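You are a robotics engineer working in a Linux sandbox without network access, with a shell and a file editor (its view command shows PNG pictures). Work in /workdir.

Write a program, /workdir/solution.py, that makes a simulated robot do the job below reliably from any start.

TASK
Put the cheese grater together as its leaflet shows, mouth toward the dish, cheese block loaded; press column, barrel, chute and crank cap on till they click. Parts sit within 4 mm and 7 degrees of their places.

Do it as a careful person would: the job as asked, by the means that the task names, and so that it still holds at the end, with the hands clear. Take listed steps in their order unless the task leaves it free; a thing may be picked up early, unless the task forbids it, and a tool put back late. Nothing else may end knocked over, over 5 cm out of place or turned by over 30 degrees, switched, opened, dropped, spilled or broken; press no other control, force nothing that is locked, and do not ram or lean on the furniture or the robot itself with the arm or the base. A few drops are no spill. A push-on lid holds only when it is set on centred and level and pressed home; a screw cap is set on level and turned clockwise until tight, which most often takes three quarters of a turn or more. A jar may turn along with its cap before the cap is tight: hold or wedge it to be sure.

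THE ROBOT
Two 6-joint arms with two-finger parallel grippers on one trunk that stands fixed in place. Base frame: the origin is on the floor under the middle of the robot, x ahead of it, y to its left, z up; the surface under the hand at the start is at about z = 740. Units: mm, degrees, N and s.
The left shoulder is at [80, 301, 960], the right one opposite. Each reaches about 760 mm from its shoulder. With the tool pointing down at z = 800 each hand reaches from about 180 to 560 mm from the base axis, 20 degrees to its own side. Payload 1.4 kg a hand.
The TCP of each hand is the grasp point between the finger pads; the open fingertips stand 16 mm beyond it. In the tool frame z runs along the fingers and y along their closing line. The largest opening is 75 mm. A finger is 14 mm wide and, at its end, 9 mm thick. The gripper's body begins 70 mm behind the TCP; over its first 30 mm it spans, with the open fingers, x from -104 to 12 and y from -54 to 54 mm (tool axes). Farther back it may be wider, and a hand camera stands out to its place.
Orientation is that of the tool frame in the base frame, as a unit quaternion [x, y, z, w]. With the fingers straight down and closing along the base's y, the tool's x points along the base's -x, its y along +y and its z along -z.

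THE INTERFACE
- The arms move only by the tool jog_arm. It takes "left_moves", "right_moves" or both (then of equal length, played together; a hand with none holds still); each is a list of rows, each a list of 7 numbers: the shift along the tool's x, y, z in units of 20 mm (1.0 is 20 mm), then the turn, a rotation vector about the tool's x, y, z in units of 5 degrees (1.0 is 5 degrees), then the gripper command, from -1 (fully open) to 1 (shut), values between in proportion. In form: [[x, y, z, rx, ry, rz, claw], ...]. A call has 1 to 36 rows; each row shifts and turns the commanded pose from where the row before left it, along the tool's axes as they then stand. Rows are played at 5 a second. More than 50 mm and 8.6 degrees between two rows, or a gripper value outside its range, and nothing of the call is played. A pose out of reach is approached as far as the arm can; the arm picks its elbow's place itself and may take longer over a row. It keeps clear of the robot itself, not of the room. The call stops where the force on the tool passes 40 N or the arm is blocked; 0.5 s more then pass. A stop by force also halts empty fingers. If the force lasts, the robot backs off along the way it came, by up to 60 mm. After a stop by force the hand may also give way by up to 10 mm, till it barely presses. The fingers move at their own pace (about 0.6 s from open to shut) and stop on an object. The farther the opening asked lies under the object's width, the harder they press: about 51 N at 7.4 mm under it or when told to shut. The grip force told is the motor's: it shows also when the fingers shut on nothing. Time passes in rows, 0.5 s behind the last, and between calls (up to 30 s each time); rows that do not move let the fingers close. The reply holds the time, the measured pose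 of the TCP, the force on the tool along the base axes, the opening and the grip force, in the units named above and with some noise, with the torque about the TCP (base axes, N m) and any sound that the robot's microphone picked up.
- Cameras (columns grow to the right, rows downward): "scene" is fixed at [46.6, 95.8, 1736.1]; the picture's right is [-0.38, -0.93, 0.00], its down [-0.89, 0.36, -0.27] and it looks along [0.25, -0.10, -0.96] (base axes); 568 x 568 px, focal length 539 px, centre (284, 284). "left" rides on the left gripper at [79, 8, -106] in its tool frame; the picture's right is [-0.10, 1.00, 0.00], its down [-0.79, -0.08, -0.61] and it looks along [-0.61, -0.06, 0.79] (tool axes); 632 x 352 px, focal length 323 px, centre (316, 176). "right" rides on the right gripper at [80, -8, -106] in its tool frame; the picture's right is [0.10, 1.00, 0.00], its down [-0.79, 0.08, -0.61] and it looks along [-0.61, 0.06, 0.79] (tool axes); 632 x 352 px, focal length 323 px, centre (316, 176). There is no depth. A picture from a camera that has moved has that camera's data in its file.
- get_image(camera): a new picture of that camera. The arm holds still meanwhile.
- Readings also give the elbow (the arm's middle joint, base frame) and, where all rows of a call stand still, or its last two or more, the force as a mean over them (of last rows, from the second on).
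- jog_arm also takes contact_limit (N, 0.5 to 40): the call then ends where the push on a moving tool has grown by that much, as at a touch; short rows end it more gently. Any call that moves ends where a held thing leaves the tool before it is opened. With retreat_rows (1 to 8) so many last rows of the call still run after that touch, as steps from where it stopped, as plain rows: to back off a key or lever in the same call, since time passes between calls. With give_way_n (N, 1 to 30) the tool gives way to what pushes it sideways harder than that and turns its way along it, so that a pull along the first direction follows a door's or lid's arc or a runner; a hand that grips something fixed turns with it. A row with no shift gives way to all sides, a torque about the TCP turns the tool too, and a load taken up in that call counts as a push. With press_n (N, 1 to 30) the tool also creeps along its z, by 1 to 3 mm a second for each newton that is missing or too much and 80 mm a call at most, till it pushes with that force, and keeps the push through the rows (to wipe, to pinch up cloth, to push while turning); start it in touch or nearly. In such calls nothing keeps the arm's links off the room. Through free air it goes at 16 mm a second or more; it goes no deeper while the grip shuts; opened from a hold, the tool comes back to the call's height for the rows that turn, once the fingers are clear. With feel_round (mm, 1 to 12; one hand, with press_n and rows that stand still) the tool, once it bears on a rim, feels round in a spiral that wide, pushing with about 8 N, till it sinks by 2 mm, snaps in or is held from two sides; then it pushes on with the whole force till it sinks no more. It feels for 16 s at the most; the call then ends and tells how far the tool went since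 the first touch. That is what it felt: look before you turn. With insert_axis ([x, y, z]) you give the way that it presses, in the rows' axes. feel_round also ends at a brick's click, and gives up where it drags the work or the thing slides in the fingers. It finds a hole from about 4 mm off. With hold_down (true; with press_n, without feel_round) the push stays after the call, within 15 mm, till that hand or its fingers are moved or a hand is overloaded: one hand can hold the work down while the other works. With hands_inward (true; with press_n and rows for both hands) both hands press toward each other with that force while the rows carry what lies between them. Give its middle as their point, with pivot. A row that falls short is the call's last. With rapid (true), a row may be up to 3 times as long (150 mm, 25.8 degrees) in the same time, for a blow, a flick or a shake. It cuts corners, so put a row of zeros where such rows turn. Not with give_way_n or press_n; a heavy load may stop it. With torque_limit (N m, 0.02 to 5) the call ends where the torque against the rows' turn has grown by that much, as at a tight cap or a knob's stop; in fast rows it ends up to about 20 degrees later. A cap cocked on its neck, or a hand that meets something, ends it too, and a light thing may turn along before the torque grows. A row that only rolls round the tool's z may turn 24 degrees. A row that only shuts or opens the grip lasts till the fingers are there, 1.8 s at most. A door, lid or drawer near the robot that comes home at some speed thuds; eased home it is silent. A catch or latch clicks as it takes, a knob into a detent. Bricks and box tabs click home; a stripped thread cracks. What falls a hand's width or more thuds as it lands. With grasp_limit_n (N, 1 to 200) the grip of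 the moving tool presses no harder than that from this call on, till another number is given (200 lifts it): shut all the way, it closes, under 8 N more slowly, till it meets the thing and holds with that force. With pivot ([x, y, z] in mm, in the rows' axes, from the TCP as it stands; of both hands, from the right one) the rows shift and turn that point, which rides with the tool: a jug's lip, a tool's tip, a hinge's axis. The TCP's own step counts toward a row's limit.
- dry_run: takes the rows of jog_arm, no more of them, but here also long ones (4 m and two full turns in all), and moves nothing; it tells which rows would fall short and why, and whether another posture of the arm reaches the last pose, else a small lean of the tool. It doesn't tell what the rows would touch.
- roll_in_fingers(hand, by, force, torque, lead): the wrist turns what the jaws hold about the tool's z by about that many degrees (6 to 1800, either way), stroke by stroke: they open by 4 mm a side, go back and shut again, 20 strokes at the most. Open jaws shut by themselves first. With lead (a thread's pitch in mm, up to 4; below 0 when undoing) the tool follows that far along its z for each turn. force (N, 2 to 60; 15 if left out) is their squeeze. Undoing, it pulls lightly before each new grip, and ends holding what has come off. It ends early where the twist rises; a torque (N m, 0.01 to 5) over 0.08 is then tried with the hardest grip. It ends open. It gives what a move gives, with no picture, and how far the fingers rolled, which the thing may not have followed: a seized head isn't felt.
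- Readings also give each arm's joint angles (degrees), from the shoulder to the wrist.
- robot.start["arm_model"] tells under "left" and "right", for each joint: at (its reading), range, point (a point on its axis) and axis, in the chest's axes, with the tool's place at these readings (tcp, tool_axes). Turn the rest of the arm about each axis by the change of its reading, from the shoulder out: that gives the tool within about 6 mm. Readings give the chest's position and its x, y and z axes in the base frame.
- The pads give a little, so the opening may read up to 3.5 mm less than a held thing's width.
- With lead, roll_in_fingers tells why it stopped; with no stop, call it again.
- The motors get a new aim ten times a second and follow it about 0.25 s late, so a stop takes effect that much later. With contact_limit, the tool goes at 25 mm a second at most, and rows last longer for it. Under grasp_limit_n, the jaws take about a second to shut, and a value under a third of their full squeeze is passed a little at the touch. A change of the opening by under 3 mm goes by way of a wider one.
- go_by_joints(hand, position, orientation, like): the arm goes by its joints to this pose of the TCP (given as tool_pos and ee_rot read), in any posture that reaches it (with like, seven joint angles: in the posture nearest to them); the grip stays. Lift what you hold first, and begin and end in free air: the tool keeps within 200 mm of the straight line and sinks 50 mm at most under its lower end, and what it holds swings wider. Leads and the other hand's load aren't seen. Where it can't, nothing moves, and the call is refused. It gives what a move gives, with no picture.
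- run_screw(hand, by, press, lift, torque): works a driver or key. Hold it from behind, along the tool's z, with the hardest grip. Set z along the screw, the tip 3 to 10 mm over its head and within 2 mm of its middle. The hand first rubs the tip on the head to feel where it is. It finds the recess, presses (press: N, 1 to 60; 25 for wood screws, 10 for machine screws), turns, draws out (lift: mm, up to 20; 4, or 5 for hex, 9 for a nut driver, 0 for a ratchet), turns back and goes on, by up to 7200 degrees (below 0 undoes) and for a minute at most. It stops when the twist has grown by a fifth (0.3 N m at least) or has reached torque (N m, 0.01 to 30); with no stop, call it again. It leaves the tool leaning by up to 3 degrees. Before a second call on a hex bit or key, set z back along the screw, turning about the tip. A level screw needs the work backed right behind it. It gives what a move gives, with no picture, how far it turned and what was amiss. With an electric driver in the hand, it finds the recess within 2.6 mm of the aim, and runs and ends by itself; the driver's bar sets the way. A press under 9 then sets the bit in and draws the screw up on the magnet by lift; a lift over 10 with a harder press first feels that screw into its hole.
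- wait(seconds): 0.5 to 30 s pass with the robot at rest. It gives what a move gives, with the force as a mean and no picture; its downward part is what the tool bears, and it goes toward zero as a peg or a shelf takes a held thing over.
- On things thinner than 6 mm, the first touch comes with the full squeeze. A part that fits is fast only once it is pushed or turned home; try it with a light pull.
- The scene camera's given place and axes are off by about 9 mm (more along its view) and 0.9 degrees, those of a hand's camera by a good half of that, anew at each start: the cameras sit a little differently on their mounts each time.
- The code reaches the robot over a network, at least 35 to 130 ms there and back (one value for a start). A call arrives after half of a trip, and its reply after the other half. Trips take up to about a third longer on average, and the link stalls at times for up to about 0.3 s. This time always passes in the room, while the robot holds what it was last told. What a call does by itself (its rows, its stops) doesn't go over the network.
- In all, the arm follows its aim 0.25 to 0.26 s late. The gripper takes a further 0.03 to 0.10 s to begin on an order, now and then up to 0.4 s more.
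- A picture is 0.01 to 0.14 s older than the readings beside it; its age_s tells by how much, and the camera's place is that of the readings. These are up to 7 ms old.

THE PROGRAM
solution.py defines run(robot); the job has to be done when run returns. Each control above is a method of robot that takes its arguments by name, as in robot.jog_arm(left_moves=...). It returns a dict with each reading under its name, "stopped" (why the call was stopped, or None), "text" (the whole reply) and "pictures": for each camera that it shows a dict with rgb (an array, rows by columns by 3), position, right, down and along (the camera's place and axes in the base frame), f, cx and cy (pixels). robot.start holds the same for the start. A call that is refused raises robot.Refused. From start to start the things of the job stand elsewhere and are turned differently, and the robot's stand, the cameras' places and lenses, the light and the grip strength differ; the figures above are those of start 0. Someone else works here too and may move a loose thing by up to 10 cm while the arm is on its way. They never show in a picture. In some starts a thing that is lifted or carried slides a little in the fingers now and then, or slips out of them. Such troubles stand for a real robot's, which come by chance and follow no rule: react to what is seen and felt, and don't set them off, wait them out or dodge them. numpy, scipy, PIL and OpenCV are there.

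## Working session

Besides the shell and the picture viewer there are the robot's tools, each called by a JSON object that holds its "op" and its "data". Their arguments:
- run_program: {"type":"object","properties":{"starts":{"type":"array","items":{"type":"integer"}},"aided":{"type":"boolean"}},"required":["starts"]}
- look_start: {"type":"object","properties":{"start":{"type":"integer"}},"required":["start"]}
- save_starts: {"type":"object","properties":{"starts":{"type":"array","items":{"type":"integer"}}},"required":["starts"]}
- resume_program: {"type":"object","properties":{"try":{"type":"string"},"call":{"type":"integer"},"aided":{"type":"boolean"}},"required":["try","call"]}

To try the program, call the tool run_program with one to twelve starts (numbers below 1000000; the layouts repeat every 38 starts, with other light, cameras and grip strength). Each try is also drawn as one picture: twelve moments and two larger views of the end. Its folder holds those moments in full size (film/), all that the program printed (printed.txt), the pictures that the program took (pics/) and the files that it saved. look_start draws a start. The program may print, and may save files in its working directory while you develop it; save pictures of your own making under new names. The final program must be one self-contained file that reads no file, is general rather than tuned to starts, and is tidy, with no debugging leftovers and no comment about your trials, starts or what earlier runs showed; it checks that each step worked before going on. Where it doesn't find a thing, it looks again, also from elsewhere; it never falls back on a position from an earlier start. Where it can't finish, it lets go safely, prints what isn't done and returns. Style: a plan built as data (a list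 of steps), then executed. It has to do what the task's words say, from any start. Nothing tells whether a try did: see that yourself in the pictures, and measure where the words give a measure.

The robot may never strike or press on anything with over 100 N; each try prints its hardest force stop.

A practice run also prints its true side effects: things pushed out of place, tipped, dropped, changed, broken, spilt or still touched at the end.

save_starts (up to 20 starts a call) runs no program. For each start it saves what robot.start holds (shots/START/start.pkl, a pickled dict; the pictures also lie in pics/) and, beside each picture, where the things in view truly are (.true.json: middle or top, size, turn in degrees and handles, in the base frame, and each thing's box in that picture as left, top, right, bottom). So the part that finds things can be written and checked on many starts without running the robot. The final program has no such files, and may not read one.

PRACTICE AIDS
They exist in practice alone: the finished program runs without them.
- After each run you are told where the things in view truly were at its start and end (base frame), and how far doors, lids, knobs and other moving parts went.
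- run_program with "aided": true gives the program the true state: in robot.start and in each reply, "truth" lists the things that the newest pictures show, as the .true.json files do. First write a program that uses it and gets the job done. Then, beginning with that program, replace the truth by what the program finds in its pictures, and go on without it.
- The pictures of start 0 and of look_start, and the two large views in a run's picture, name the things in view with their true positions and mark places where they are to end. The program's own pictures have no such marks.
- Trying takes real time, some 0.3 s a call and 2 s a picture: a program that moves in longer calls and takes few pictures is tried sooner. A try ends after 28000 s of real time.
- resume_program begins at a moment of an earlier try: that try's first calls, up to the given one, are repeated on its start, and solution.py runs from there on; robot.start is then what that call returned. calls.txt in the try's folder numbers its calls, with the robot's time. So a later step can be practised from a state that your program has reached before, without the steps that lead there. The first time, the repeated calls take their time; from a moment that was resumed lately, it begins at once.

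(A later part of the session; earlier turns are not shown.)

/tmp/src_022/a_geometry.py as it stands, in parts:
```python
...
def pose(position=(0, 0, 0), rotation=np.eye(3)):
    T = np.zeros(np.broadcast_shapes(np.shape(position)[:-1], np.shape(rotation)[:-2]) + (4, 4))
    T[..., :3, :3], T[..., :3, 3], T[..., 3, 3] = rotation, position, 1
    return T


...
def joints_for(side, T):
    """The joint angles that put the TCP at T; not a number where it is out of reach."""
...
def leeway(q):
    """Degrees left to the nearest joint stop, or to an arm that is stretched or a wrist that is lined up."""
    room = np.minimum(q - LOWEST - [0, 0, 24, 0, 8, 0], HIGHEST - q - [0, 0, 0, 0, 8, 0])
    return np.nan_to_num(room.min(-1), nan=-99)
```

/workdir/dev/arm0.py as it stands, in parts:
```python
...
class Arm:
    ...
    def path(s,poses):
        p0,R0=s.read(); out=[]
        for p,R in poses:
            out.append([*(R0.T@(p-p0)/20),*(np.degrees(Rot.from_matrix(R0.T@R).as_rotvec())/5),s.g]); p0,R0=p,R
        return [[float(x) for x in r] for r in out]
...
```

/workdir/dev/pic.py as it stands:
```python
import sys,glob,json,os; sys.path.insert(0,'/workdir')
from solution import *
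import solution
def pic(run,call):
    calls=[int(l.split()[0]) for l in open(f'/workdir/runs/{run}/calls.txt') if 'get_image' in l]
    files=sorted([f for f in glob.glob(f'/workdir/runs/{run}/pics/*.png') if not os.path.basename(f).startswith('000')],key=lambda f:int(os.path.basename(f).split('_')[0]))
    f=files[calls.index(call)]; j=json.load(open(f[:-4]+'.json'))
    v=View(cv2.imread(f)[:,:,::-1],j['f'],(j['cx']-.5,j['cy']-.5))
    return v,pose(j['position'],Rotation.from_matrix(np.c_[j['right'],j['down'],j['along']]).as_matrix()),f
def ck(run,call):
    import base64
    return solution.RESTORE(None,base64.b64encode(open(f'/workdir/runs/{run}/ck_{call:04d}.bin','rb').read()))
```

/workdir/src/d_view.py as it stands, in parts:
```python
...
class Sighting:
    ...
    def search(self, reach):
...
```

```bash
cd /workdir; L=runs/023_start106/log.txt; sed -n '/^\[917 .*held/,/^\[927 /p;/^\[960 .*PRESS/,/^\[971 /p' $L | grep -v "stops so far" | sed 's/  */ /g; s/ [0-9]*s\]/]/; s/gap.*//' | cut -c1-150 | head -48; grep -n "^96[3-8] " runs/023_start106/calls.txt | cut -c1-300 | head -3
```

```text
[917] held [ 6.7 0.3 24.7 -119.2 -118.9 16.4]
[918] jog r 2 sum [-0.3 0.6 0.1 -0.3 -0.4 0. ] at [333.8 80.8 931.6] F [-0.3 0.1 -1.1] 
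[918] step r miss [-0.6 -1.3 0.4] 0.2 lag [ 0. -0.3 0.2 -0.4 -0.5 -0.5]
[919] jog r 2 sum [ 1.8 -0.6 1.8 0.1 0.1 -0. ] at [333. 80.2 927.8] F [4.2 6.2 1. ] 
[919] step r miss [-0.6 -1.3 1.6] 0.2 lag [-0.1 -0.3 -0.1 -0.2 -0.5 -0.5]
[920] jog r 2 sum [ 1.7 -0.6 1.5 -0.1 0.2 0. ] at [332.2 78.8 925.6] F [4.2 6.3 0.5] 
[920] step r miss [-0.6 -0.5 1.1] 0.4 lag [-0. 0.1 -0.4 0.1 -0.6 -0.5]
[921] jog r 2 sum [ 2.3 -0.9 -0.9 0.3 0.8 -0.1] at [332.3 79.9 928. ] F [-2.7 -3. -2.6] 
[921] step r miss [-0.6 -1.6 -1.3] 0.4 lag [-0. 0.3 -0.3 1. -0.4 -0.5]
[922] jog r 2 sum [ 1.8 -2. -0.4 0.1 0.3 0.1] at [330.9 77. 925.5] F [5.2 6.9 0.3] 
[922] step r miss [1. 1.5 1.2] 0.4 lag [-0. -0. -0.2 0.5 -0.3 -0.5]
[923] jog r 2 sum [-0.9 0.4 0.6 0. 0. -0. ] at [331.6 77.2 925.4] F [-0.8 -2.7 -2.6] 
[923] step r miss [0.3 1.3 1.3] 0.4 lag [-0. 0.3 -0.6 0.8 -0.3 -0.4]
[924] jog r 2 sum [-0.7 1.8 -1.2 -0.1 -0.2 -0.1] at [332.2 79.3 930. ] F [-5.2 -6.4 -2.6] 
[924] step r miss [-0.4 -1.1 -3.3] 0.5 lag [ 0. -0. 0.7 0. -0.3 -0.4]
[925] jog r 2 sum [ 1.6 -1.6 4.4 0.3 0.6 0.1] at [332.2 77.8 925.2] F [-4.9 -5.1 -1.1] 
[925] step r miss [-0.2 0.7 1.6] 0.7 lag [ 0.1 0.1 0. 0. -0.2 -0.4]
[925] PRESS lined chute left 7.4 [-0.7 0.2 7.4 0.6 -0. 0.2] F [-4.9 -5.1 -1.1] clicks 4 1
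[926] jog r 2 sum [-2.2 1.6 0.6 -0.5 -1.2 0. ] at [330.8 77.7 924.3] F [2.7 2.8 4.7] 
[926] slide r short 6.6 left 6.9 push 0.0 res 4.7 side [1.1 0.7 0. ] F [2.7 2.8 4.7] lag [-0.1 -0.1 0.1 -0.8 -0.3 -0.3]
[927] jog r 2 sum [ 0.5 -0.6 3.3 0.1 0.3 0. ] at [331.3 77.2 923.8] F [2.7 3.5 7.9] 
[960] PRESS lined chute left 9.0 [ 0.2 0.3 9. -0.1 -0.3 0.5] F [3.3 5. 0.5] clicks 4 1
[961] jog r 2 sum [-0. -0.3 1.5 0.1 0.1 0. ] at [332.2 77.6 925.5] F [ 4.2 6.7 -0.2] 
[961] slide r short 7.9 left 7.9 push 0.0 res -0.2 side [-0.2 0.6 -0. ] F [ 4.2 6.7 -0.2] lag [ 0.1 0.6 -0.8 0.2 -0.3 -0.1]
[962] jog r 2 sum [ 3.6 -0.9 -0. 0.3 0.7 -0.1] at [331.6 77.1 925.4] F [3.2 5. 1.1] 
[962] slide r short 7.8 left 7.8 push 0.0 res 1.1 side [ 0.4 1.1 -0. ] F [3.2 5. 1.1] lag [ 0.1 0.8 -0.9 0.9 -0.1 -0.1]
[963] jog r 2 sum [ 1.1 -0.5 1.3 0.1 0.2 -0. ] at [330.1 75.4 924.6] F [4.1 6.4 1.4] 
[963] slide r short 7.0 left 7.0 push 1.5 res 1.4 side [2. 2.9 0. ] F [4.1 6.4 1.4] lag [ 0. 1.2 -1.6 1.1 -0.1 -0.1]
[964] jog r 2 sum [-0.6 0.3 0.3 -0. -0.1 0. ] at [331.1 76.5 925.5] F [-3.6 -4.6 -2.1] 
[964] slide r short 7.9 left 7.9 push 0.5 res -2.1 side [ 0.9 1.7 -0. ] F [-3.6 -4.6 -2.1] lag [ 0. 1. -1.2 0.9 -0.1 -0.1]
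[965] jog r 2 sum [ 1.5 0.3 0.6 0.1 0.4 -0.1] at [330.5 77.4 925.8] F [-4.7 -6. -2. ] 
[965] slide r short 8.2 left 8.2 push 2.0 res -2.0 side [1.5 0.8 0. ] F [-4.7 -6. -2. ] lag [ 0. 1.2 -1.2 1.2 -0.2 -0.1]
[966] jog r 2 sum [-0.8 -1. -0.8 0. -0. 1.3] at [332. 75. 926.8] F [-3.2 -5.3 -2.8] 
[966] slide r short 9.2 left 9.2 push 2.0 res -2.8 side [-0. 3.3 -0. ] F [-3.2 -5.3 -2.8] lag [ 0.2 1.2 -1. 0.9 -0.1 0.8]
[966] PRESS touched chute left 9.2 [-3. 1.5 9.2 0.2 -0.3 -0.1] F [-3.2 -5.3 -2.8] clicks 4 1
[967] jog r 2 sum [-2. 4.8 -2.4 -1. -0.5 -0.1] at [330.3 77.6 928.6] F [-2.8 -4.2 -2.6] 
[967] feel short 11.0 left 11.0 res -2.6 drag 1.1 want [-0.2 0.5 -0. ] at [-1.8 -0.4 -0. ] F [-2.8 -4.2 -2.6] 1.0
[968] jog r 2 sum [-3.5 -5.4 -1.2 2.5 -0.9 1.9] at [334.6 78.1 932.4] F [-1.9 -3.2 -0.9] 
[968] feel short 14.8 left 14.8 res -0.9 drag 0.0 want [0.7 0.3 0. ] at [3.1 0.1 0. ] F [-1.9 -3.2 -0.9] 1.1
[969] jog r 2 sum [ 3. -0.6 -3.5 0.2 0.7 -0.5] at [331. 76.4 934.7] F [-2.8 -6. -2.2] 
[969] feel short 17.1 left 17.1 res -2.2 drag 0.0 want [ 0.7 -0.7 0. ] at [-0.7 -2.1 0. ] F [-2.8 -6. -2.2] 0.5
[970] jog r 2 sum [ 0.7 1.4 -2.7 -2. 0.6 -3.1] at [330.3 74.7 934.3] F [3.6 5.1 1.1] 
[970] feel short 16.7 left 16.7 res 1.1 drag 3.4 want [-0.1 -1.1 0. ] at [-1.7 -3.9 0. ] F [3.6 5.1 1.1] 0.6
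[971] jog r 3 sum [-9.2 9.2 1.8 -2.2 -2.8 -1.6] at [331.6 84.7 934. ] F [-0.4 -0.5 -2. ] 
963:963 1268.7 s jog_arm
964:964 1269.7 s jog_arm
965:965 1270.7 s jog_arm
```

```bash
cd /workdir; export OMP_NUM_THREADS=1 OPENBLAS_NUM_THREADS=1; cat > /tmp/q.py <<'E'
import sys; sys.path.insert(0,'/workdir/dev')
from pic import *
f=ck('023_start106',885); h=f.hands[1]
for c in (917,957):
    v,cam,_=pic('023_start106',c); T=cam@inv(pose((80,-8,-106),Rotation.from_matrix(np.c_[[.1,1,0],[-.79,.08,-.61],[-.61,.06,.79]]).as_matrix())); q=joints_for(-1,T); print(T[:3,3],T[:3,2],q,leeway(q))
print(h.errors)
E
python /tmp/q.py; L=runs/023_start106/log.txt; sed -n '/^\[1143 /,/^\[1223 /p' $L | grep "CHOOSE\|PRESS\|slide" | sed 's/  */ /g; s/ [0-9]*s\]/]/; s/truth.*take/take/' | cut -c1-150 | head -24; sed -n '/^\[907 /,/^\[916 /p' $L | grep "jog r\|step r" | sed 's/  */ /g; s/ [0-9]*s\]/]/; s/gap.*//'
```

```text
[345.5  80.3 936.6] [ 0.2  0.1 -1. ] [53.1 44.8 51.4 69.7 95.9 23.1] 18.314587376913792
[344.3  79.8 934.2] [ 0.2  0.1 -1. ] [53.  45.4 50.9 70.4 95.5 23.6] 17.62487699031226
[-11.6  -2.9  -1.4  -0.1  -0.8   0.1   0.4  -0.2   0.   -0.6   1.2   2.6   0.    0.1   0.    0.5   0.4  -0.    0.    0.   -0.   -0.   -0.   -0. ]
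[1157] slide r short -1.0 left -0.7 push 0.0 res 4.7 side [0.8 0.5 0. ] F [-5.2 -4.4 4.7] lag [-0. 0.5 -0.5 -0. 0.3 -0.5]
[1158] slide r short -1.4 left -1.0 push 0.0 res 5.2 side [-0.2 1.2 0. ] F [-6.6 -5.1 5.2] lag [ 0.1 0.1 0.4 -1.5 0.4 -0.4]
[1159] slide r short -1.3 left -0.1 push 0.0 res 10.4 side [0.8 0.7 0. ] F [ 3. 2.8 10.4] lag [ 0.1 0.6 -0.2 -0.7 0.4 -0.4]
[1167] CHOOSE chute [435.4 16.4 740. ] yaw 120 tilt 0 take 37 end 36 direct 35 stops 1 score 35
[1202] PRESS lined chute left 7.9 [ 0.2 -0.3 7.9 -0.2 0.2 0. ] F [-2.5 -0.2 -0.5] clicks 4 1
[1203] slide r short 6.7 left 7.1 push 0.0 res 5.2 side [ 0.1 -0.5 0. ] F [ 0.3 -0.9 5.2] lag [ 0.1 0.5 -0.3 -0.2 0.2 -0.2]
[1204] slide r short 6.8 left 7.3 push 0.0 res 6.1 side [-0.4 -0.1 -0. ] F [2.1 1.2 6.1] lag [-0. 0.3 0.2 -0.2 0.2 -0.2]
[1205] slide r short 6.3 left 6.3 push 1.5 res 1.6 side [ 0. -0.2 0. ] F [-3.4 -2.9 1.6] lag [ 0. 0.3 0.5 0.6 0.8 -0.2]
[1206] slide r short 6.4 left 6.5 push 2.0 res 3.4 side [-0.6 0. -0. ] F [-4.9 -3. 3.4] lag [ 0.1 0.3 0.5 0.5 0.9 -0.1]
[1207] slide r short 7.0 left 7.6 push 2.0 res 6.7 side [ 0.1 -0.7 0. ] F [4.3 2. 6.7] lag [ 0. 0.2 0.3 -0.4 0.9 -0.2]
[1207] PRESS touched chute left 7.6 [ 0.6 -0.2 7. -0.5 0. 0.3] F [4.3 2. 6.7] clicks 4 1
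[1212] slide r short 2.7 left 2.7 push 2.0 res 0.5 side [-1.9 1.2 -0. ] F [0.8 0.7 0.5] lag [-0.1 0.3 -0. -0.1 -0.7 -0.3]
[1213] slide r short 1.6 left 1.6 push 1.0 res 2.9 side [-0.5 -0.1 -0. ] F [-0.2 -0.7 2.9] lag [-0.1 0.3 0.3 -0.4 -0.9 -0.3]
[1214] slide r short 1.2 left 1.2 push 0.0 res 1.0 side [-0.8 -0.8 -0. ] F [-5.2 -4.3 1. ] lag [ 0.1 -0.1 0.6 -0.9 -0.4 -0.3]
[1215] slide r short -0.1 left -0.0 push 1.5 res 2.8 side [0.3 0.2 0. ] F [-5. -3.3 2.8] lag [ 0.1 0.1 0.5 0.3 0.8 -0.4]
[1215] PRESS engaged chute left -0.0 [-0.5 -0.1 -0.1 0.3 -0.1 0.5] F [-5. -3.3 2.8] clicks 5 1
[1215] PRESS finished chute left -0.0 [-0.5 -0.1 -0.1 0.3 -0.1 0.5] F [-5. -3.3 2.8] clicks 5 1
[1217] PRESS relaxed chute left 0.8 [-0.6 -0.4 0.8 0.3 -0.1 0.5] F [-1.9 -2.1 0.7] clicks 5 1
[913] jog r 3 sum [-2.1 2.4 5.2 -0.7 -0.9 0.1] at [333.5 77.2 946.1] F [4.6 6.1 1.1] 
[913] step r miss [-0.4 -0.2 1.9] 0.2 lag [ 0.1 -0.2 -0.3 -0.1 -0.5 -0.6]
[914] jog r 2 sum [ 2.1 1.4 9. -0.1 0.5 -0.1] at [333.2 78.5 939.7] F [2.5 2.3 1.3] 
[914] step r miss [-0.5 -0.6 1. ] 0.3 lag [ 0. 0.4 -0.6 0.2 -0.7 -0.5]
[915] jog r 2 sum [ 0.5 1.6 7.4 -0.4 -0.1 0. ] at [333.6 80.3 934.7] F [-1.1 -1.9 1. ] 
[915] step r miss [-1.4 -1.6 -1.4] 0.7 lag [-0.1 0.2 0.4 -0.3 -0.7 -0.5]
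[916] jog r 1 sum [0. 0. 0. 0. 0. 0.] at [333.5 80.4 934.7] F [-2.6 -2. -0.2] 
```

```bash
cd /workdir; L=runs/023_start106/log.txt; grep "text:" $L | sed 's/stops so far: 1, the hardest at 40 N//' | grep -v "text: *$" | cut -c1-220 | head -20; for s in 78 81 106 99 112; do python - <<E
import re,numpy as np
L=[np.array(re.search(r'lag \[(.*)\]',l)[1].split(),float) for l in open('runs/023_start$s/log.txt') if '  step ' in l]
L=np.abs(np.array(L)); print($s,len(L),'median',np.median(L,0),'p95',np.percentile(L,95,0).round(1))
E
done
```

```text
[149 209s]    text:  | stopped in row 2 (left hand): the force on the tool passed its limit at 40 N (the readings are from after the stop); the commanded pose is now the measured one
[309 411s]    text: heard: snap | 
[384 505s]    text: heard: snap | 
[824 1104s]    text: heard: pop | 
[825 1105s]    text: heard: snap | 
[826 1106s]    text: heard: pop | 
[851 1142s]    text: heard: snap | 
[1215 1542s]    text: heard: snap | 
78 290 median [0.1 0.2 0.2 0.4 0.4 0.3] p95 [0.2 0.5 0.6 1.2 0.7 0.8]
81 280 median [0.1 0.2 0.2 0.4 0.4 0.3] p95 [0.2 0.5 0.6 1.  0.8 0.6]
106 376 median [0.1 0.2 0.2 0.4 0.3 0.3] p95 [0.2 0.5 0.7 1.1 0.7 0.7]
99 115 median [0.1 0.2 0.2 0.3 0.4 0.3] p95 [0.2 0.5 0.7 1.2 0.7 0.6]
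112 26 median [0.1  0.2  0.2  0.55 0.3  0.3 ] p95 [0.3 0.4 0.6 0.9 0.8 0.6]
```

```bash
cd /workdir; ls; wc -l src/*
```

```text
build.py
dev
pics
runs
shots
solution.py
src
start0
view
   132 src/a_geometry.py
   168 src/b_shape.py
    93 src/c_parts.py
   268 src/d_view.py
   187 src/e_belief.py
   107 src/f_scene.py
   125 src/g_space.py
    94 src/h_grasps.py
   250 src/i_driver.py
   144 src/j_cell.py
   159 src/k_planner.py
   228 src/l_skills.py
   261 src/m_fitting.py
   110 src/z_main.py
  2326 total
```

```bash
cd /workdir; cat src/i_driver.py
```

```text
# ---------------------------------------------------------------- moving the arms

class Setback(Exception):
    """Something did not go as planned; the step may be tried again."""


class Hand(Linkage):
    """One arm. Each joint trails its aim by `lag` degrees: by its friction, and by what it pushes.

    `haven` is a pose in free air to which the hand can go straight back."""

    FRICTION = np.array([0.08, 0.16, 0.15, 0.6, 0.55, 0.5])
    STIFFNESS = np.array([6, 6, 6, 0.45, 0.45, 0.45])

    def __init__(self, belief, name, start):
        super().__init__(belief, SIDES[name])
        self.name, self.claw, self.lag = name, -1.0, np.zeros(6)
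        self.held, self.move, self.grip = None, None, 0.0
        self.read(start)
        self.haven = self.world()
        picture = start["pictures"][name]
        given = pose(picture["position"], Rotation.from_matrix(np.c_[picture["right"], picture["down"], picture["along"]]).as_matrix())
        self.camera = Body(belief)
        self.camera.put(self, inv(self.reading) @ given, spread(3, 3, 7, 0.3, 0.3, 0.3))

    def read(self, reply):
        self.reading = pose(reply[self.name + "_tool_pos"], Rotation.from_quat(reply[self.name + "_ee_rot"]).as_matrix())
        self.angles = np.delete(reply[self.name + "_joint angles"], 2)
        self.gap = max(reply[self.name + "_finger_gap"], 0.0)
        self.force = np.array(reply[self.name + "_contact_force"])
        q = joints_for(self.side, self.reading)
        self.moved_to(q if np.isfinite(q).all() else self.angles)

    def notice_loss(self):
        """Gives up what it held if the fingers have shut farther; tells whether they have."""
        lost = self.held is not None and self.gap < self.grip - 2.5
        if lost:
            self.held.lose(toppled=True)
            self.held = None
        return lost

    def load_balls(self):
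        """The balls of the fingers and of what they hold."""
        load = [carried(self.held.local, self.held.shape.balls)] if self.held else []
        return np.vstack([finger_balls(self.gap), *load])

    def balls(self):
        return arm_balls(self.frames, self.load_balls())

    def idle_lag(self, turns=0.0):
        return np.clip(self.lag + turns, -self.FRICTION, self.FRICTION)

    def turns_for(self, target, point, force=np.zeros(3)):
        """How the aims must change for a point of the tool to reach its place in a true pose, and to push there.

        A wrist joint is not turned back for a trifle: the big joints make up for it."""
        here = apply(self.world(), point)
        levers = np.array([np.cross(T[:3, :3] @ axis, here - T[:3, 3]) for T, axis in zip(self.frames, joint_axes(self.side))]).T
        turns = self.joints_at(target) - self.joints_at(self.world())
        if not np.isfinite(turns).all():
            raise Setback(f"the {self.name} hand does not reach there")
        turns[3:] *= ((turns * self.lag > 0) | (np.abs(turns) > 0.5))[3:]
        miss = apply(target, point) - apply(self.frames_at(self.q + turns)[-1], point)
        turns[:3] += np.linalg.lstsq(np.radians(levers[:, :3]), miss, rcond=0.06)[0]
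        turns += force @ levers / 1000 / self.STIFFNESS
        return np.where(np.abs(turns) > 0.02, turns + self.FRICTION * np.sign(turns), self.idle_lag()) - self.lag


@dataclass
class Track:
    """A hand's straight way to a true pose of its TCP. `point` of the tool is kept on it, and pushes with `push`.

    `backing` is the track of another hand that holds against the push."""
    hand: Hand
    end: np.ndarray
    way: np.ndarray
    point: np.ndarray
    backing: "Track" = None
    push: float = 0.0
    idle: float = 2.5

    def at(self, short):
        return pose(-short * self.way) @ self.end

    def miss(self):
        return apply(self.end, self.point) - apply(self.hand.world(), self.point)

    def short(self):
        return self.miss() @ self.way

    def aside(self):
        return self.miss() - self.short() * self.way

    def yield_sideways(self):
        """Moves the track over to where the point is."""
        self.end = pose(-self.aside()) @ self.end

    def resistance(self):
        return max(-self.hand.force @ self.way - self.idle, 0)

    def left(self):
        """How far there truly is to go, allowing for the arm's bending and for what the backing has yielded."""
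        return self.short() + BENDING * self.resistance() + (max(self.backing.left(), 0) if self.backing else 0)

    def turns(self, short):
        return self.hand.turns_for(self.at(short), self.point, self.push * self.way)


class Driver:
    """Plays paths on the robot and keeps the readings up to date."""

    ROW = np.array([20.0, 20, 20, 5, 5, 5])

    def __init__(self, robot, belief):
        self.robot, self.clicks, self.pops = robot, 0, 0
        self.hands = [Hand(belief, name, robot.start) for name in SIDES]

    def other(self, hand):
        return self.hands[hand is self.hands[0]]

    def jog(self, paths, still=1, **options):
        """Takes the aims of each hand's joints through a list of changes, and then stands still for some rows."""
        rows, angles = {}, {hand: hand.angles for hand in paths}
        for hand, path in paths.items():
            poses = linkage(hand.side, hand.q + hand.lag + np.vstack([np.zeros(6), *path]))[-1]
            steps = [to_step(step) for step in inv(poses[:-1]) @ poses[1:]] + [np.zeros(6)] * still
            rows[hand.name + "_moves"] = [[*map(float, step / self.ROW), hand.claw] for step in steps]
        for first in range(0, len(steps), 36):
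            try:
                reply = self.robot.jog_arm(**{name: moves[first:first + 36] for name, moves in rows.items()}, **options)
            except self.robot.Refused as refusal:
                raise Setback(f"a move was refused: {refusal}") from refusal
            for hand in self.hands:
                hand.read(reply)
            heard = " ".join(line for line in reply["text"].splitlines() if line.startswith("heard"))
            self.clicks, self.pops = self.clicks + heard.count("snap"), self.pops + heard.count("pop")
            LOG("jog", self, rows, options, reply)  # dev
            if reply["stopped"]:
                for hand in paths:
                    hand.lag = np.zeros(6)
                if any(len(path) or hand.held for hand, path in paths.items()):
                    raise Setback(f"a move was stopped: {reply['stopped']}")
        for hand, path in paths.items():
            hand.lag = hand.lag + (path[-1] if len(path) else 0) - (hand.angles - angles[hand])

    def nudge(self, turns):
        """Changes the aims of each hand's joints in a straight line."""
        count = max(int(np.abs(turn * (1.5, 1.5, 1.3, 0.8, 0.7, 0.5)).max() / 2.5) for turn in turns.values()) + 1
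        self.jog({hand: np.outer(np.arange(1, count + 1) / count, turn) for hand, turn in turns.items()})

    def set_gap(self, hand, gap, **options):
        claw = float(np.clip(1 - 2 * gap / OPEN, -1, 1))
        if claw != hand.claw:
            hand.claw = claw
            self.jog({hand: []}, still=3, **options)

    def follow(self, hand, route):
        """Goes through joint angles in free air, easing in and out."""
        line = np.vstack([joint_line(a, b, 0.3) for a, b in zip(route, route[1:])])
        readings = linkage(hand.side, line)[-1]
        distances, angles = apart(readings[:-1], readings[1:])
        along = np.r_[0, np.cumsum(np.maximum(distances / (26 if hand.held else 36), angles / 6.5))]
        rows, at = [line[0]], 0.0
        while at < along[-1]:
            at += min(1, 0.35 + 0.5 * at, 0.2 + 0.4 * (along[-1] - at))
            rows.append(line[min(np.searchsorted(along, at), len(along) - 1)])
        hand.lag = hand.idle_lag()
        try:
            self.jog({hand: np.array(rows[1:] or rows) - line[0]})
        finally:
            hand.haven = hand.world()
        for turns in np.diff(rows, axis=0):
            hand.lag = hand.idle_lag(turns)

    def step_to(self, hand, target, point=np.zeros(3)):
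        """One short move through free air to a true pose of the TCP."""
        way = unit(target[:3, 3] - hand.world()[:3, 3])
        hand.lag = hand.idle_lag()
        self.nudge({hand: hand.turns_for(target, point)})
        LOG("step", self, hand, target, point)  # dev
        if norm(hand.force) > 13 and hand.force @ way < -8 and (target - hand.world())[:3, 3] @ way > 1.5:
            self.relax(hand)
            raise Setback(f"the {hand.name} hand met something")

    def creep(self, hand, target, pace, point=np.zeros(3)):
        """Goes straight to a true pose in short moves, each of which makes up for the last one's error."""
        start = hand.world()
        step = to_step(inv(start) @ target)
        count = int(max(norm(step[:3]) / pace, norm(step[3:]) / 6)) + 1
        for k in range(1, count + 1):
            self.step_to(hand, start @ from_step(step * k / count), point)

    def line_up(self, track, short, within, pace):
        """Comes to a place on a track, with the track's point this near to the line."""
        self.creep(track.hand, track.at(short), pace, track.point)
        track.idle += min(track.resistance(), 6)
        for tries in range(8):
            misses = norm(track.aside()), 0.5 * abs(track.short() - short), 0.5 * apart(track.hand.world(), track.end)[1]
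            if max(misses) < within * (1 + 0.1 * tries):
                break
            self.step_to(track.hand, track.at(short), track.point)
        track.hand.lag = track.hand.idle_lag()

    def slide(self, track, short, newtons, pace):
        """Goes on along a track till it is this short of the end, something clicks, or this force gets it no farther."""
        clicks, stalls = self.clicks, 0
        for _ in range(80):
            before = track.short()
            if track.left() < short + 0.3 or self.clicks > clicks or stalls > 1 or track.resistance() > newtons + 2:
                break
            step = np.clip(track.left() - short, 0.8, pace)
            self.nudge({track.hand: track.turns(before - step)})
            LOG("slide", self, track)  # dev
            if before - track.short() > 0.45 * step:
                track.push, stalls = max(track.push - 1, 0), 0
            else:
                stalls += track.push >= newtons - 2
                track.push = min(1.15 * track.push + 1.5, newtons - 2)

    def feel_round(self, track, short, reach, twist):
        """Slides in a spiral over a rim, twisting to and fro, till the track goes on to this depth; tells whether it did."""
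        hand, centre = track.hand, apply(track.end, track.point)
        end, first, drag = track.end, unit(np.cross(track.way, (0.6, 0.5, 0.6))), 1.0
        for k in range(int(np.pi * reach ** 2)):
            if track.left() < short:
                break
            radius, before = np.sqrt((k + 1) / np.pi), track.short()
            aside = radius * turning(360 * radius * track.way) @ first
            track.end = pose(centre + aside) @ spin(track.way, twist * np.sin(1.1 * k)) @ pose(-centre) @ end
            wanted = track.aside()
            self.nudge({hand: hand.turns_for(track.at(before - 0.7), track.point, 1.5 * track.way + drag * unit(wanted))})
            drag = np.clip(drag + 1.5 * track.aside() @ wanted / (wanted @ wanted + 0.2) - 0.2, 0, 3.5)
            LOG("feel", self, track, aside, drag)  # dev
            if before - track.short() > 0.9:
                track.yield_sideways()
                self.slide(track, short - 1.5, 4, 1.5)
        track.yield_sideways()
        return track.left() < short

    def relax(self, *hands):
        """Takes the push off."""
        for share in (0.5, 0.7, 1, 1, 1):
            if all(np.all(np.abs(hand.lag) < hand.FRICTION + 0.08) for hand in hands):
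                break
            self.nudge({hand: -share * hand.lag for hand in hands})

    def picture(self, hand):
        self.jog({hand: []})
        picture = self.robot.get_image(camera=hand.name)["pictures"][hand.name]
        return View(picture["rgb"], picture["f"], (picture["cx"] - 0.5, picture["cy"] - 0.5))
```

```bash
cd /workdir; cat src/l_skills.py
```

```text
# ---------------------------------------------------------------- handling the parts

class Handler(Planner):
    def read_square(self):
        """Looks at the drum's shaft from close by, and turns the drum's frame to the flats of its square."""
        drum, scores = self.parts["drum"], []
        there = drum.world()
        point, axis = apply(there, 82 * Z), there[:3, 2]
        across = unit(np.cross(axis, Z + 0.3 * X))
        sides = [axis + spoke for spoke in spokes(3)] if axis[2] > 0.7 else [axis + 1.3 * Z + k * across for k in (-0.8, 0.8, 0)]
        hands = [hand for hand in self.hands if not hand.held and self.viewpoint(hand, point, 170, 0, sides[0]) is not None]
        for hand in sorted(hands, key=lambda hand: norm(point - shoulder(hand.side))):
            self.park(self.other(hand))
            self.set_gap(hand, OPEN)
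            for side in sides:
                if "drum" in self.look_at(hand, point, 170, side=side):
                    scores.append(self.scene.square_scores(self.view, hand.camera))
                    LOG("square", self, ROLLS[scores[-1].argmax()], scores[-1].max())  # dev
            if np.sum(scores, 0).max() > 0.3:
                break
        if not scores or not drum.known():
            raise Setback("the drum's shaft was not seen")
        drum.roll(ROLLS[np.sum(scores, 0).argmax()])
        drum.roll(90 * np.argmin((drum.world() @ spin(Z, (0, 90, 180, 270)))[:, 2, 0]))
        LOG("rolled", self, drum)  # dev

    def seize(self, part, move):
        """Brings the fingers round a part, looking on the way, and shuts them."""
        hand, planned = move.hand, part.world()

        def track():
            end = part.world() @ move.grasp
            return Track(hand, end, end[:3, 2], np.zeros(3))

        self.park(self.other(hand))
        self.set_gap(hand, move.gap)
        self.go(hand, track().at(HOVER))
        for back, seek in ((24, [part.name] * (part.name != "drum" and part.bearer is None)), (0, [])):
            seen = part.name in self.look(hand, seek)
            if not (seen or back == 0 and part.known()) or max(apart(planned, part.world())) > 12:
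                raise Setback(f"the {part.name} is not where it was")
            try:
                self.line_up(track(), back, 2.0 if back else 0.9, 16 if back else 8)
            except Setback:
                move.grasps.shun(move.grasp)
                raise
        self.set_gap(hand, 0, grasp_limit_n=SQUEEZE.get(part.name, 200))
        if not -5 < hand.gap - move.width < 3:
            move.grasps.shun(move.grasp)
            self.set_gap(hand, move.gap)
            raise Setback(f"the {part.name} was not caught")
        hand.held, hand.grip, hand.move, move.origin = part, hand.gap, move, planned
        in_pads = to_step(inv(hand.world()) @ part.world() @ move.grasp) * (1, 0, 1, 0, 1, 0)
        play, into = 0.3 if move.grasps.flats[move.index] else 1.8, adjoint(move.grasp)
        part.put(hand, from_step(in_pads) @ inv(move.grasp), into @ spread(1, 0.5, 1, play, 1.5, play) @ into.T)

    def pick(self, part, move, away):
        self.seize(part, move)
        move.hand.haven = pose(away) @ move.hand.world()
        self.creep(move.hand, move.hand.haven, 23)
        self.inspect(move.hand)

    def sees_held(self, hand):
        """Looks at what the hand holds, and at what lies beyond."""
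        part = hand.held
        if hand.notice_loss():
            raise Setback(f"the {part.name} slipped from the fingers")
        for slide in (1.2, 5):
            into = adjoint(inv(part.local))
            self.belief.forget(part.slot, into @ spread(slide, 0.2, slide, 0.15 * slide, 2 * slide, 0.15 * slide) @ into.T, 1.0)
            if part.name in self.look(hand):
                return True
        return False

    def inspect(self, hand):
        if not self.sees_held(hand):
            raise Setback(f"the {hand.held.name} is not seen in the fingers")

    def release(self, hand):
        self.set_gap(hand, hand.move.gap)
        hand.held, hand.haven = None, hand.world() @ shift(z=-HOVER)

    def withdraw(self, hand):
        if apart(hand.world(), hand.haven)[0] > 4:
            self.creep(hand, hand.haven, 19)

    def set_down(self, hand, there):
        part = hand.held

        def track():
            return Track(hand, there @ inv(part.local), -Z, apply(part.local, part.shape.middle))

        self.go(hand, track().at(45))
        seen = self.sees_held(hand)
        down = track()
        self.line_up(down, 3 if seen else 15, 1.5, 14)
        self.slide(down, -4, 2, 2)
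        self.relax(hand)
        self.release(hand)
        part.lay(there, 3, 3)
        self.withdraw(hand)
        if part.name not in self.look(hand, [part.name] * (part.name != "drum")):
            part.sightings = 0

    def put_away(self, hand):
        """Sets what the hand holds down on a free spot."""
        part, move = hand.held, hand.move
        self.sees_held(hand)
        self.park(self.other(hand))
        for places in self.stops(part):
            scores = move.grasps.rate(hand, self.space([part]), places, LIFT)[:, move.index]
            if scores.max() > 0:
                return self.set_down(hand, places[scores.argmax()])
        self.set_down(hand, move.origin)

    def set_aside(self, part, stand, shunned=None):
        """Moves a loose part to a spot from which it can be taken with the grater on this stand; tells whether anything moved."""
        goals, reach = np.zeros((0, 4, 4)), np.zeros(0)
        for places in self.stops(part, shunned):
            places = places[places[:, 2, 2] > 0.99]
            goals, reach = np.vstack([goals, places]), np.r_[reach, self.reach_later(part, places, stand)]
            if np.sum(reach > 34) > 2 * len(places):
                break
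        return self.shift_part(part, goals, np.minimum(36 - reach, 99), -10)

    def shift_part(self, part, goals, costs, least):
        """Carries a loose part to the best of these poses on the table, or to a stop on the way, if that scores enough."""
        wish = part, LIFT, goals, LIFT, costs[:, None]
        if not len(goals):
            return False
        move = self.choose(*wish)
        if move.score < 8 and self.make_room(wish, move.score):
            return True
        if move.score > least:
            self.pick(part, move, LIFT)
            self.set_down(move.hand, goals[move.goal] if move.stop is None else move.stop)
        return move.score > least

    def make_room(self, wish, score):
        """Sets aside a loose part without which a carry would be much easier; tells whether there was one."""
        part, _, goals, *_ = wish
        others = [other for other in self.loose() if other is not part and other not in self.waiting]
        others = sorted(others, key=lambda other: min(apart(other.world(), there)[0] for there in (part.world(), goals[0])))[:4]
        if not others or self.choose(*wish, without=others).score <= score + 6:
            return False
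        for count in range(1, len(others) + 1):
            move = self.choose(*wish, without=others[:count])
            if move.score > score + 6:
                hands = carried(move.tools, np.vstack([PALM_BALLS, (0, 0, -20, 45), (-70, 0, -55, 40)])).reshape(-1, 4)
                self.waiting.append(part)
                try:
                    return self.set_aside(others[count - 1], self.parts["foot"].world(), hands)
                finally:
                    self.waiting.pop()
        return False

    def toppled(self):
        return [part for part in self.loose() if part.name != "drum" and lean_of(part.world()) > 60]

    def all_upright(self):
        return not self.toppled()

    def stand_up(self):
        """Turns a toppled part as far toward upright as a hand can, and lets it settle on a free spot."""
        part = self.toppled()[0]
        spots = np.array([*islice(self.spots(part, part.shape.radius + 10), 3)]).reshape(-1, 1, 4, 4)
        for leans in np.array([(0, 13, 26), (39, 50, 62), (88, 102, 117)])[:3 if lean_of(part.world()) > 120 else 2]:
            turns = YAWS[:, None, None] @ pose(rotation=turning(spokes(4)[:, None] * leans[:, None]))
            goals = (spots @ part.shape.resting(turns.reshape(-1, 4, 4))).reshape(-1, 4, 4)
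            if self.shift_part(part, goals, 0.2 * (lean_of(goals) - leans[0]), 10 - self.restlessness):
                return
        raise Setback(f"the {part.name} cannot be stood up")

    def grater_has_room(self):
        return self.parts["dish"].bearer is not None or not self.hemmed_in()

    def give_grater_room(self):
        if not any(self.set_aside(part, self.parts["foot"].world()) for part in self.hemmed_in()):
            raise Setback("a part is in the grater's way and cannot be moved")

    def foot_stands_well(self):
        foot = self.parts["foot"]
        return self.parts["column"].bearer is foot or self.ease(foot.world()) > 24

    def move_foot(self):
        """Drags the foot by its peg, or first clears a part out of its way."""
        foot = self.parts["foot"]
        move, way, blockers = self.choose_stand()
        LOG("stand", self, way[0], way[-1], blockers)  # dev
        swept = carried(way, grid(np.linspace(-70, 70, 7), (-35, 0, 35), [8], [15])).reshape(-1, 4)
        if blockers:
            if not self.set_aside(blockers[0], way[-1], swept):
                raise Setback(f"the {blockers[0].name} is in the foot's way and cannot be moved")
            return
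        hand = move.hand
        self.seize(foot, move)
        start, count = foot.world(), int(np.add(*apart(way[0], way[-1])) / 8) + 1
        for there in dragging(start, standing(*way[-1, :2, 3], yaw_of(way[-1])), [*np.arange(1, count) / count, 1, 1]):
            self.nudge({hand: hand.turns_for(shift(z=1) @ there @ inv(foot.local), 0 * Z) + hand.lag - hand.idle_lag()})
        self.let_go_of_foot(hand)
        self.withdraw(hand)
        self.look(hand, ["foot"])

    def let_go_of_foot(self, hand):
        foot = hand.held
        self.relax(hand)
        foot.lay(standing(*foot.world()[:2, 3], yaw_of(foot.world())), 4, 4)
        foot.sightings = 0
        self.release(hand)

    def recover(self):
        """Gets both hands empty and into free air."""
        self.relax(*self.hands)
        for hand in self.hands:
            if hand.held is self.parts["foot"]:
                self.let_go_of_foot(hand)
            hand.notice_loss()
            self.withdraw(hand)
        for hand in self.hands:
            if hand.held:
                self.put_away(hand)

    def hands_clear(self):
        return all(not hand.held and np.abs(hand.q - REST).max() <= 5 for hand in self.hands)

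    def stand_clear(self):
        for hand in self.hands:
            self.park(hand)
```

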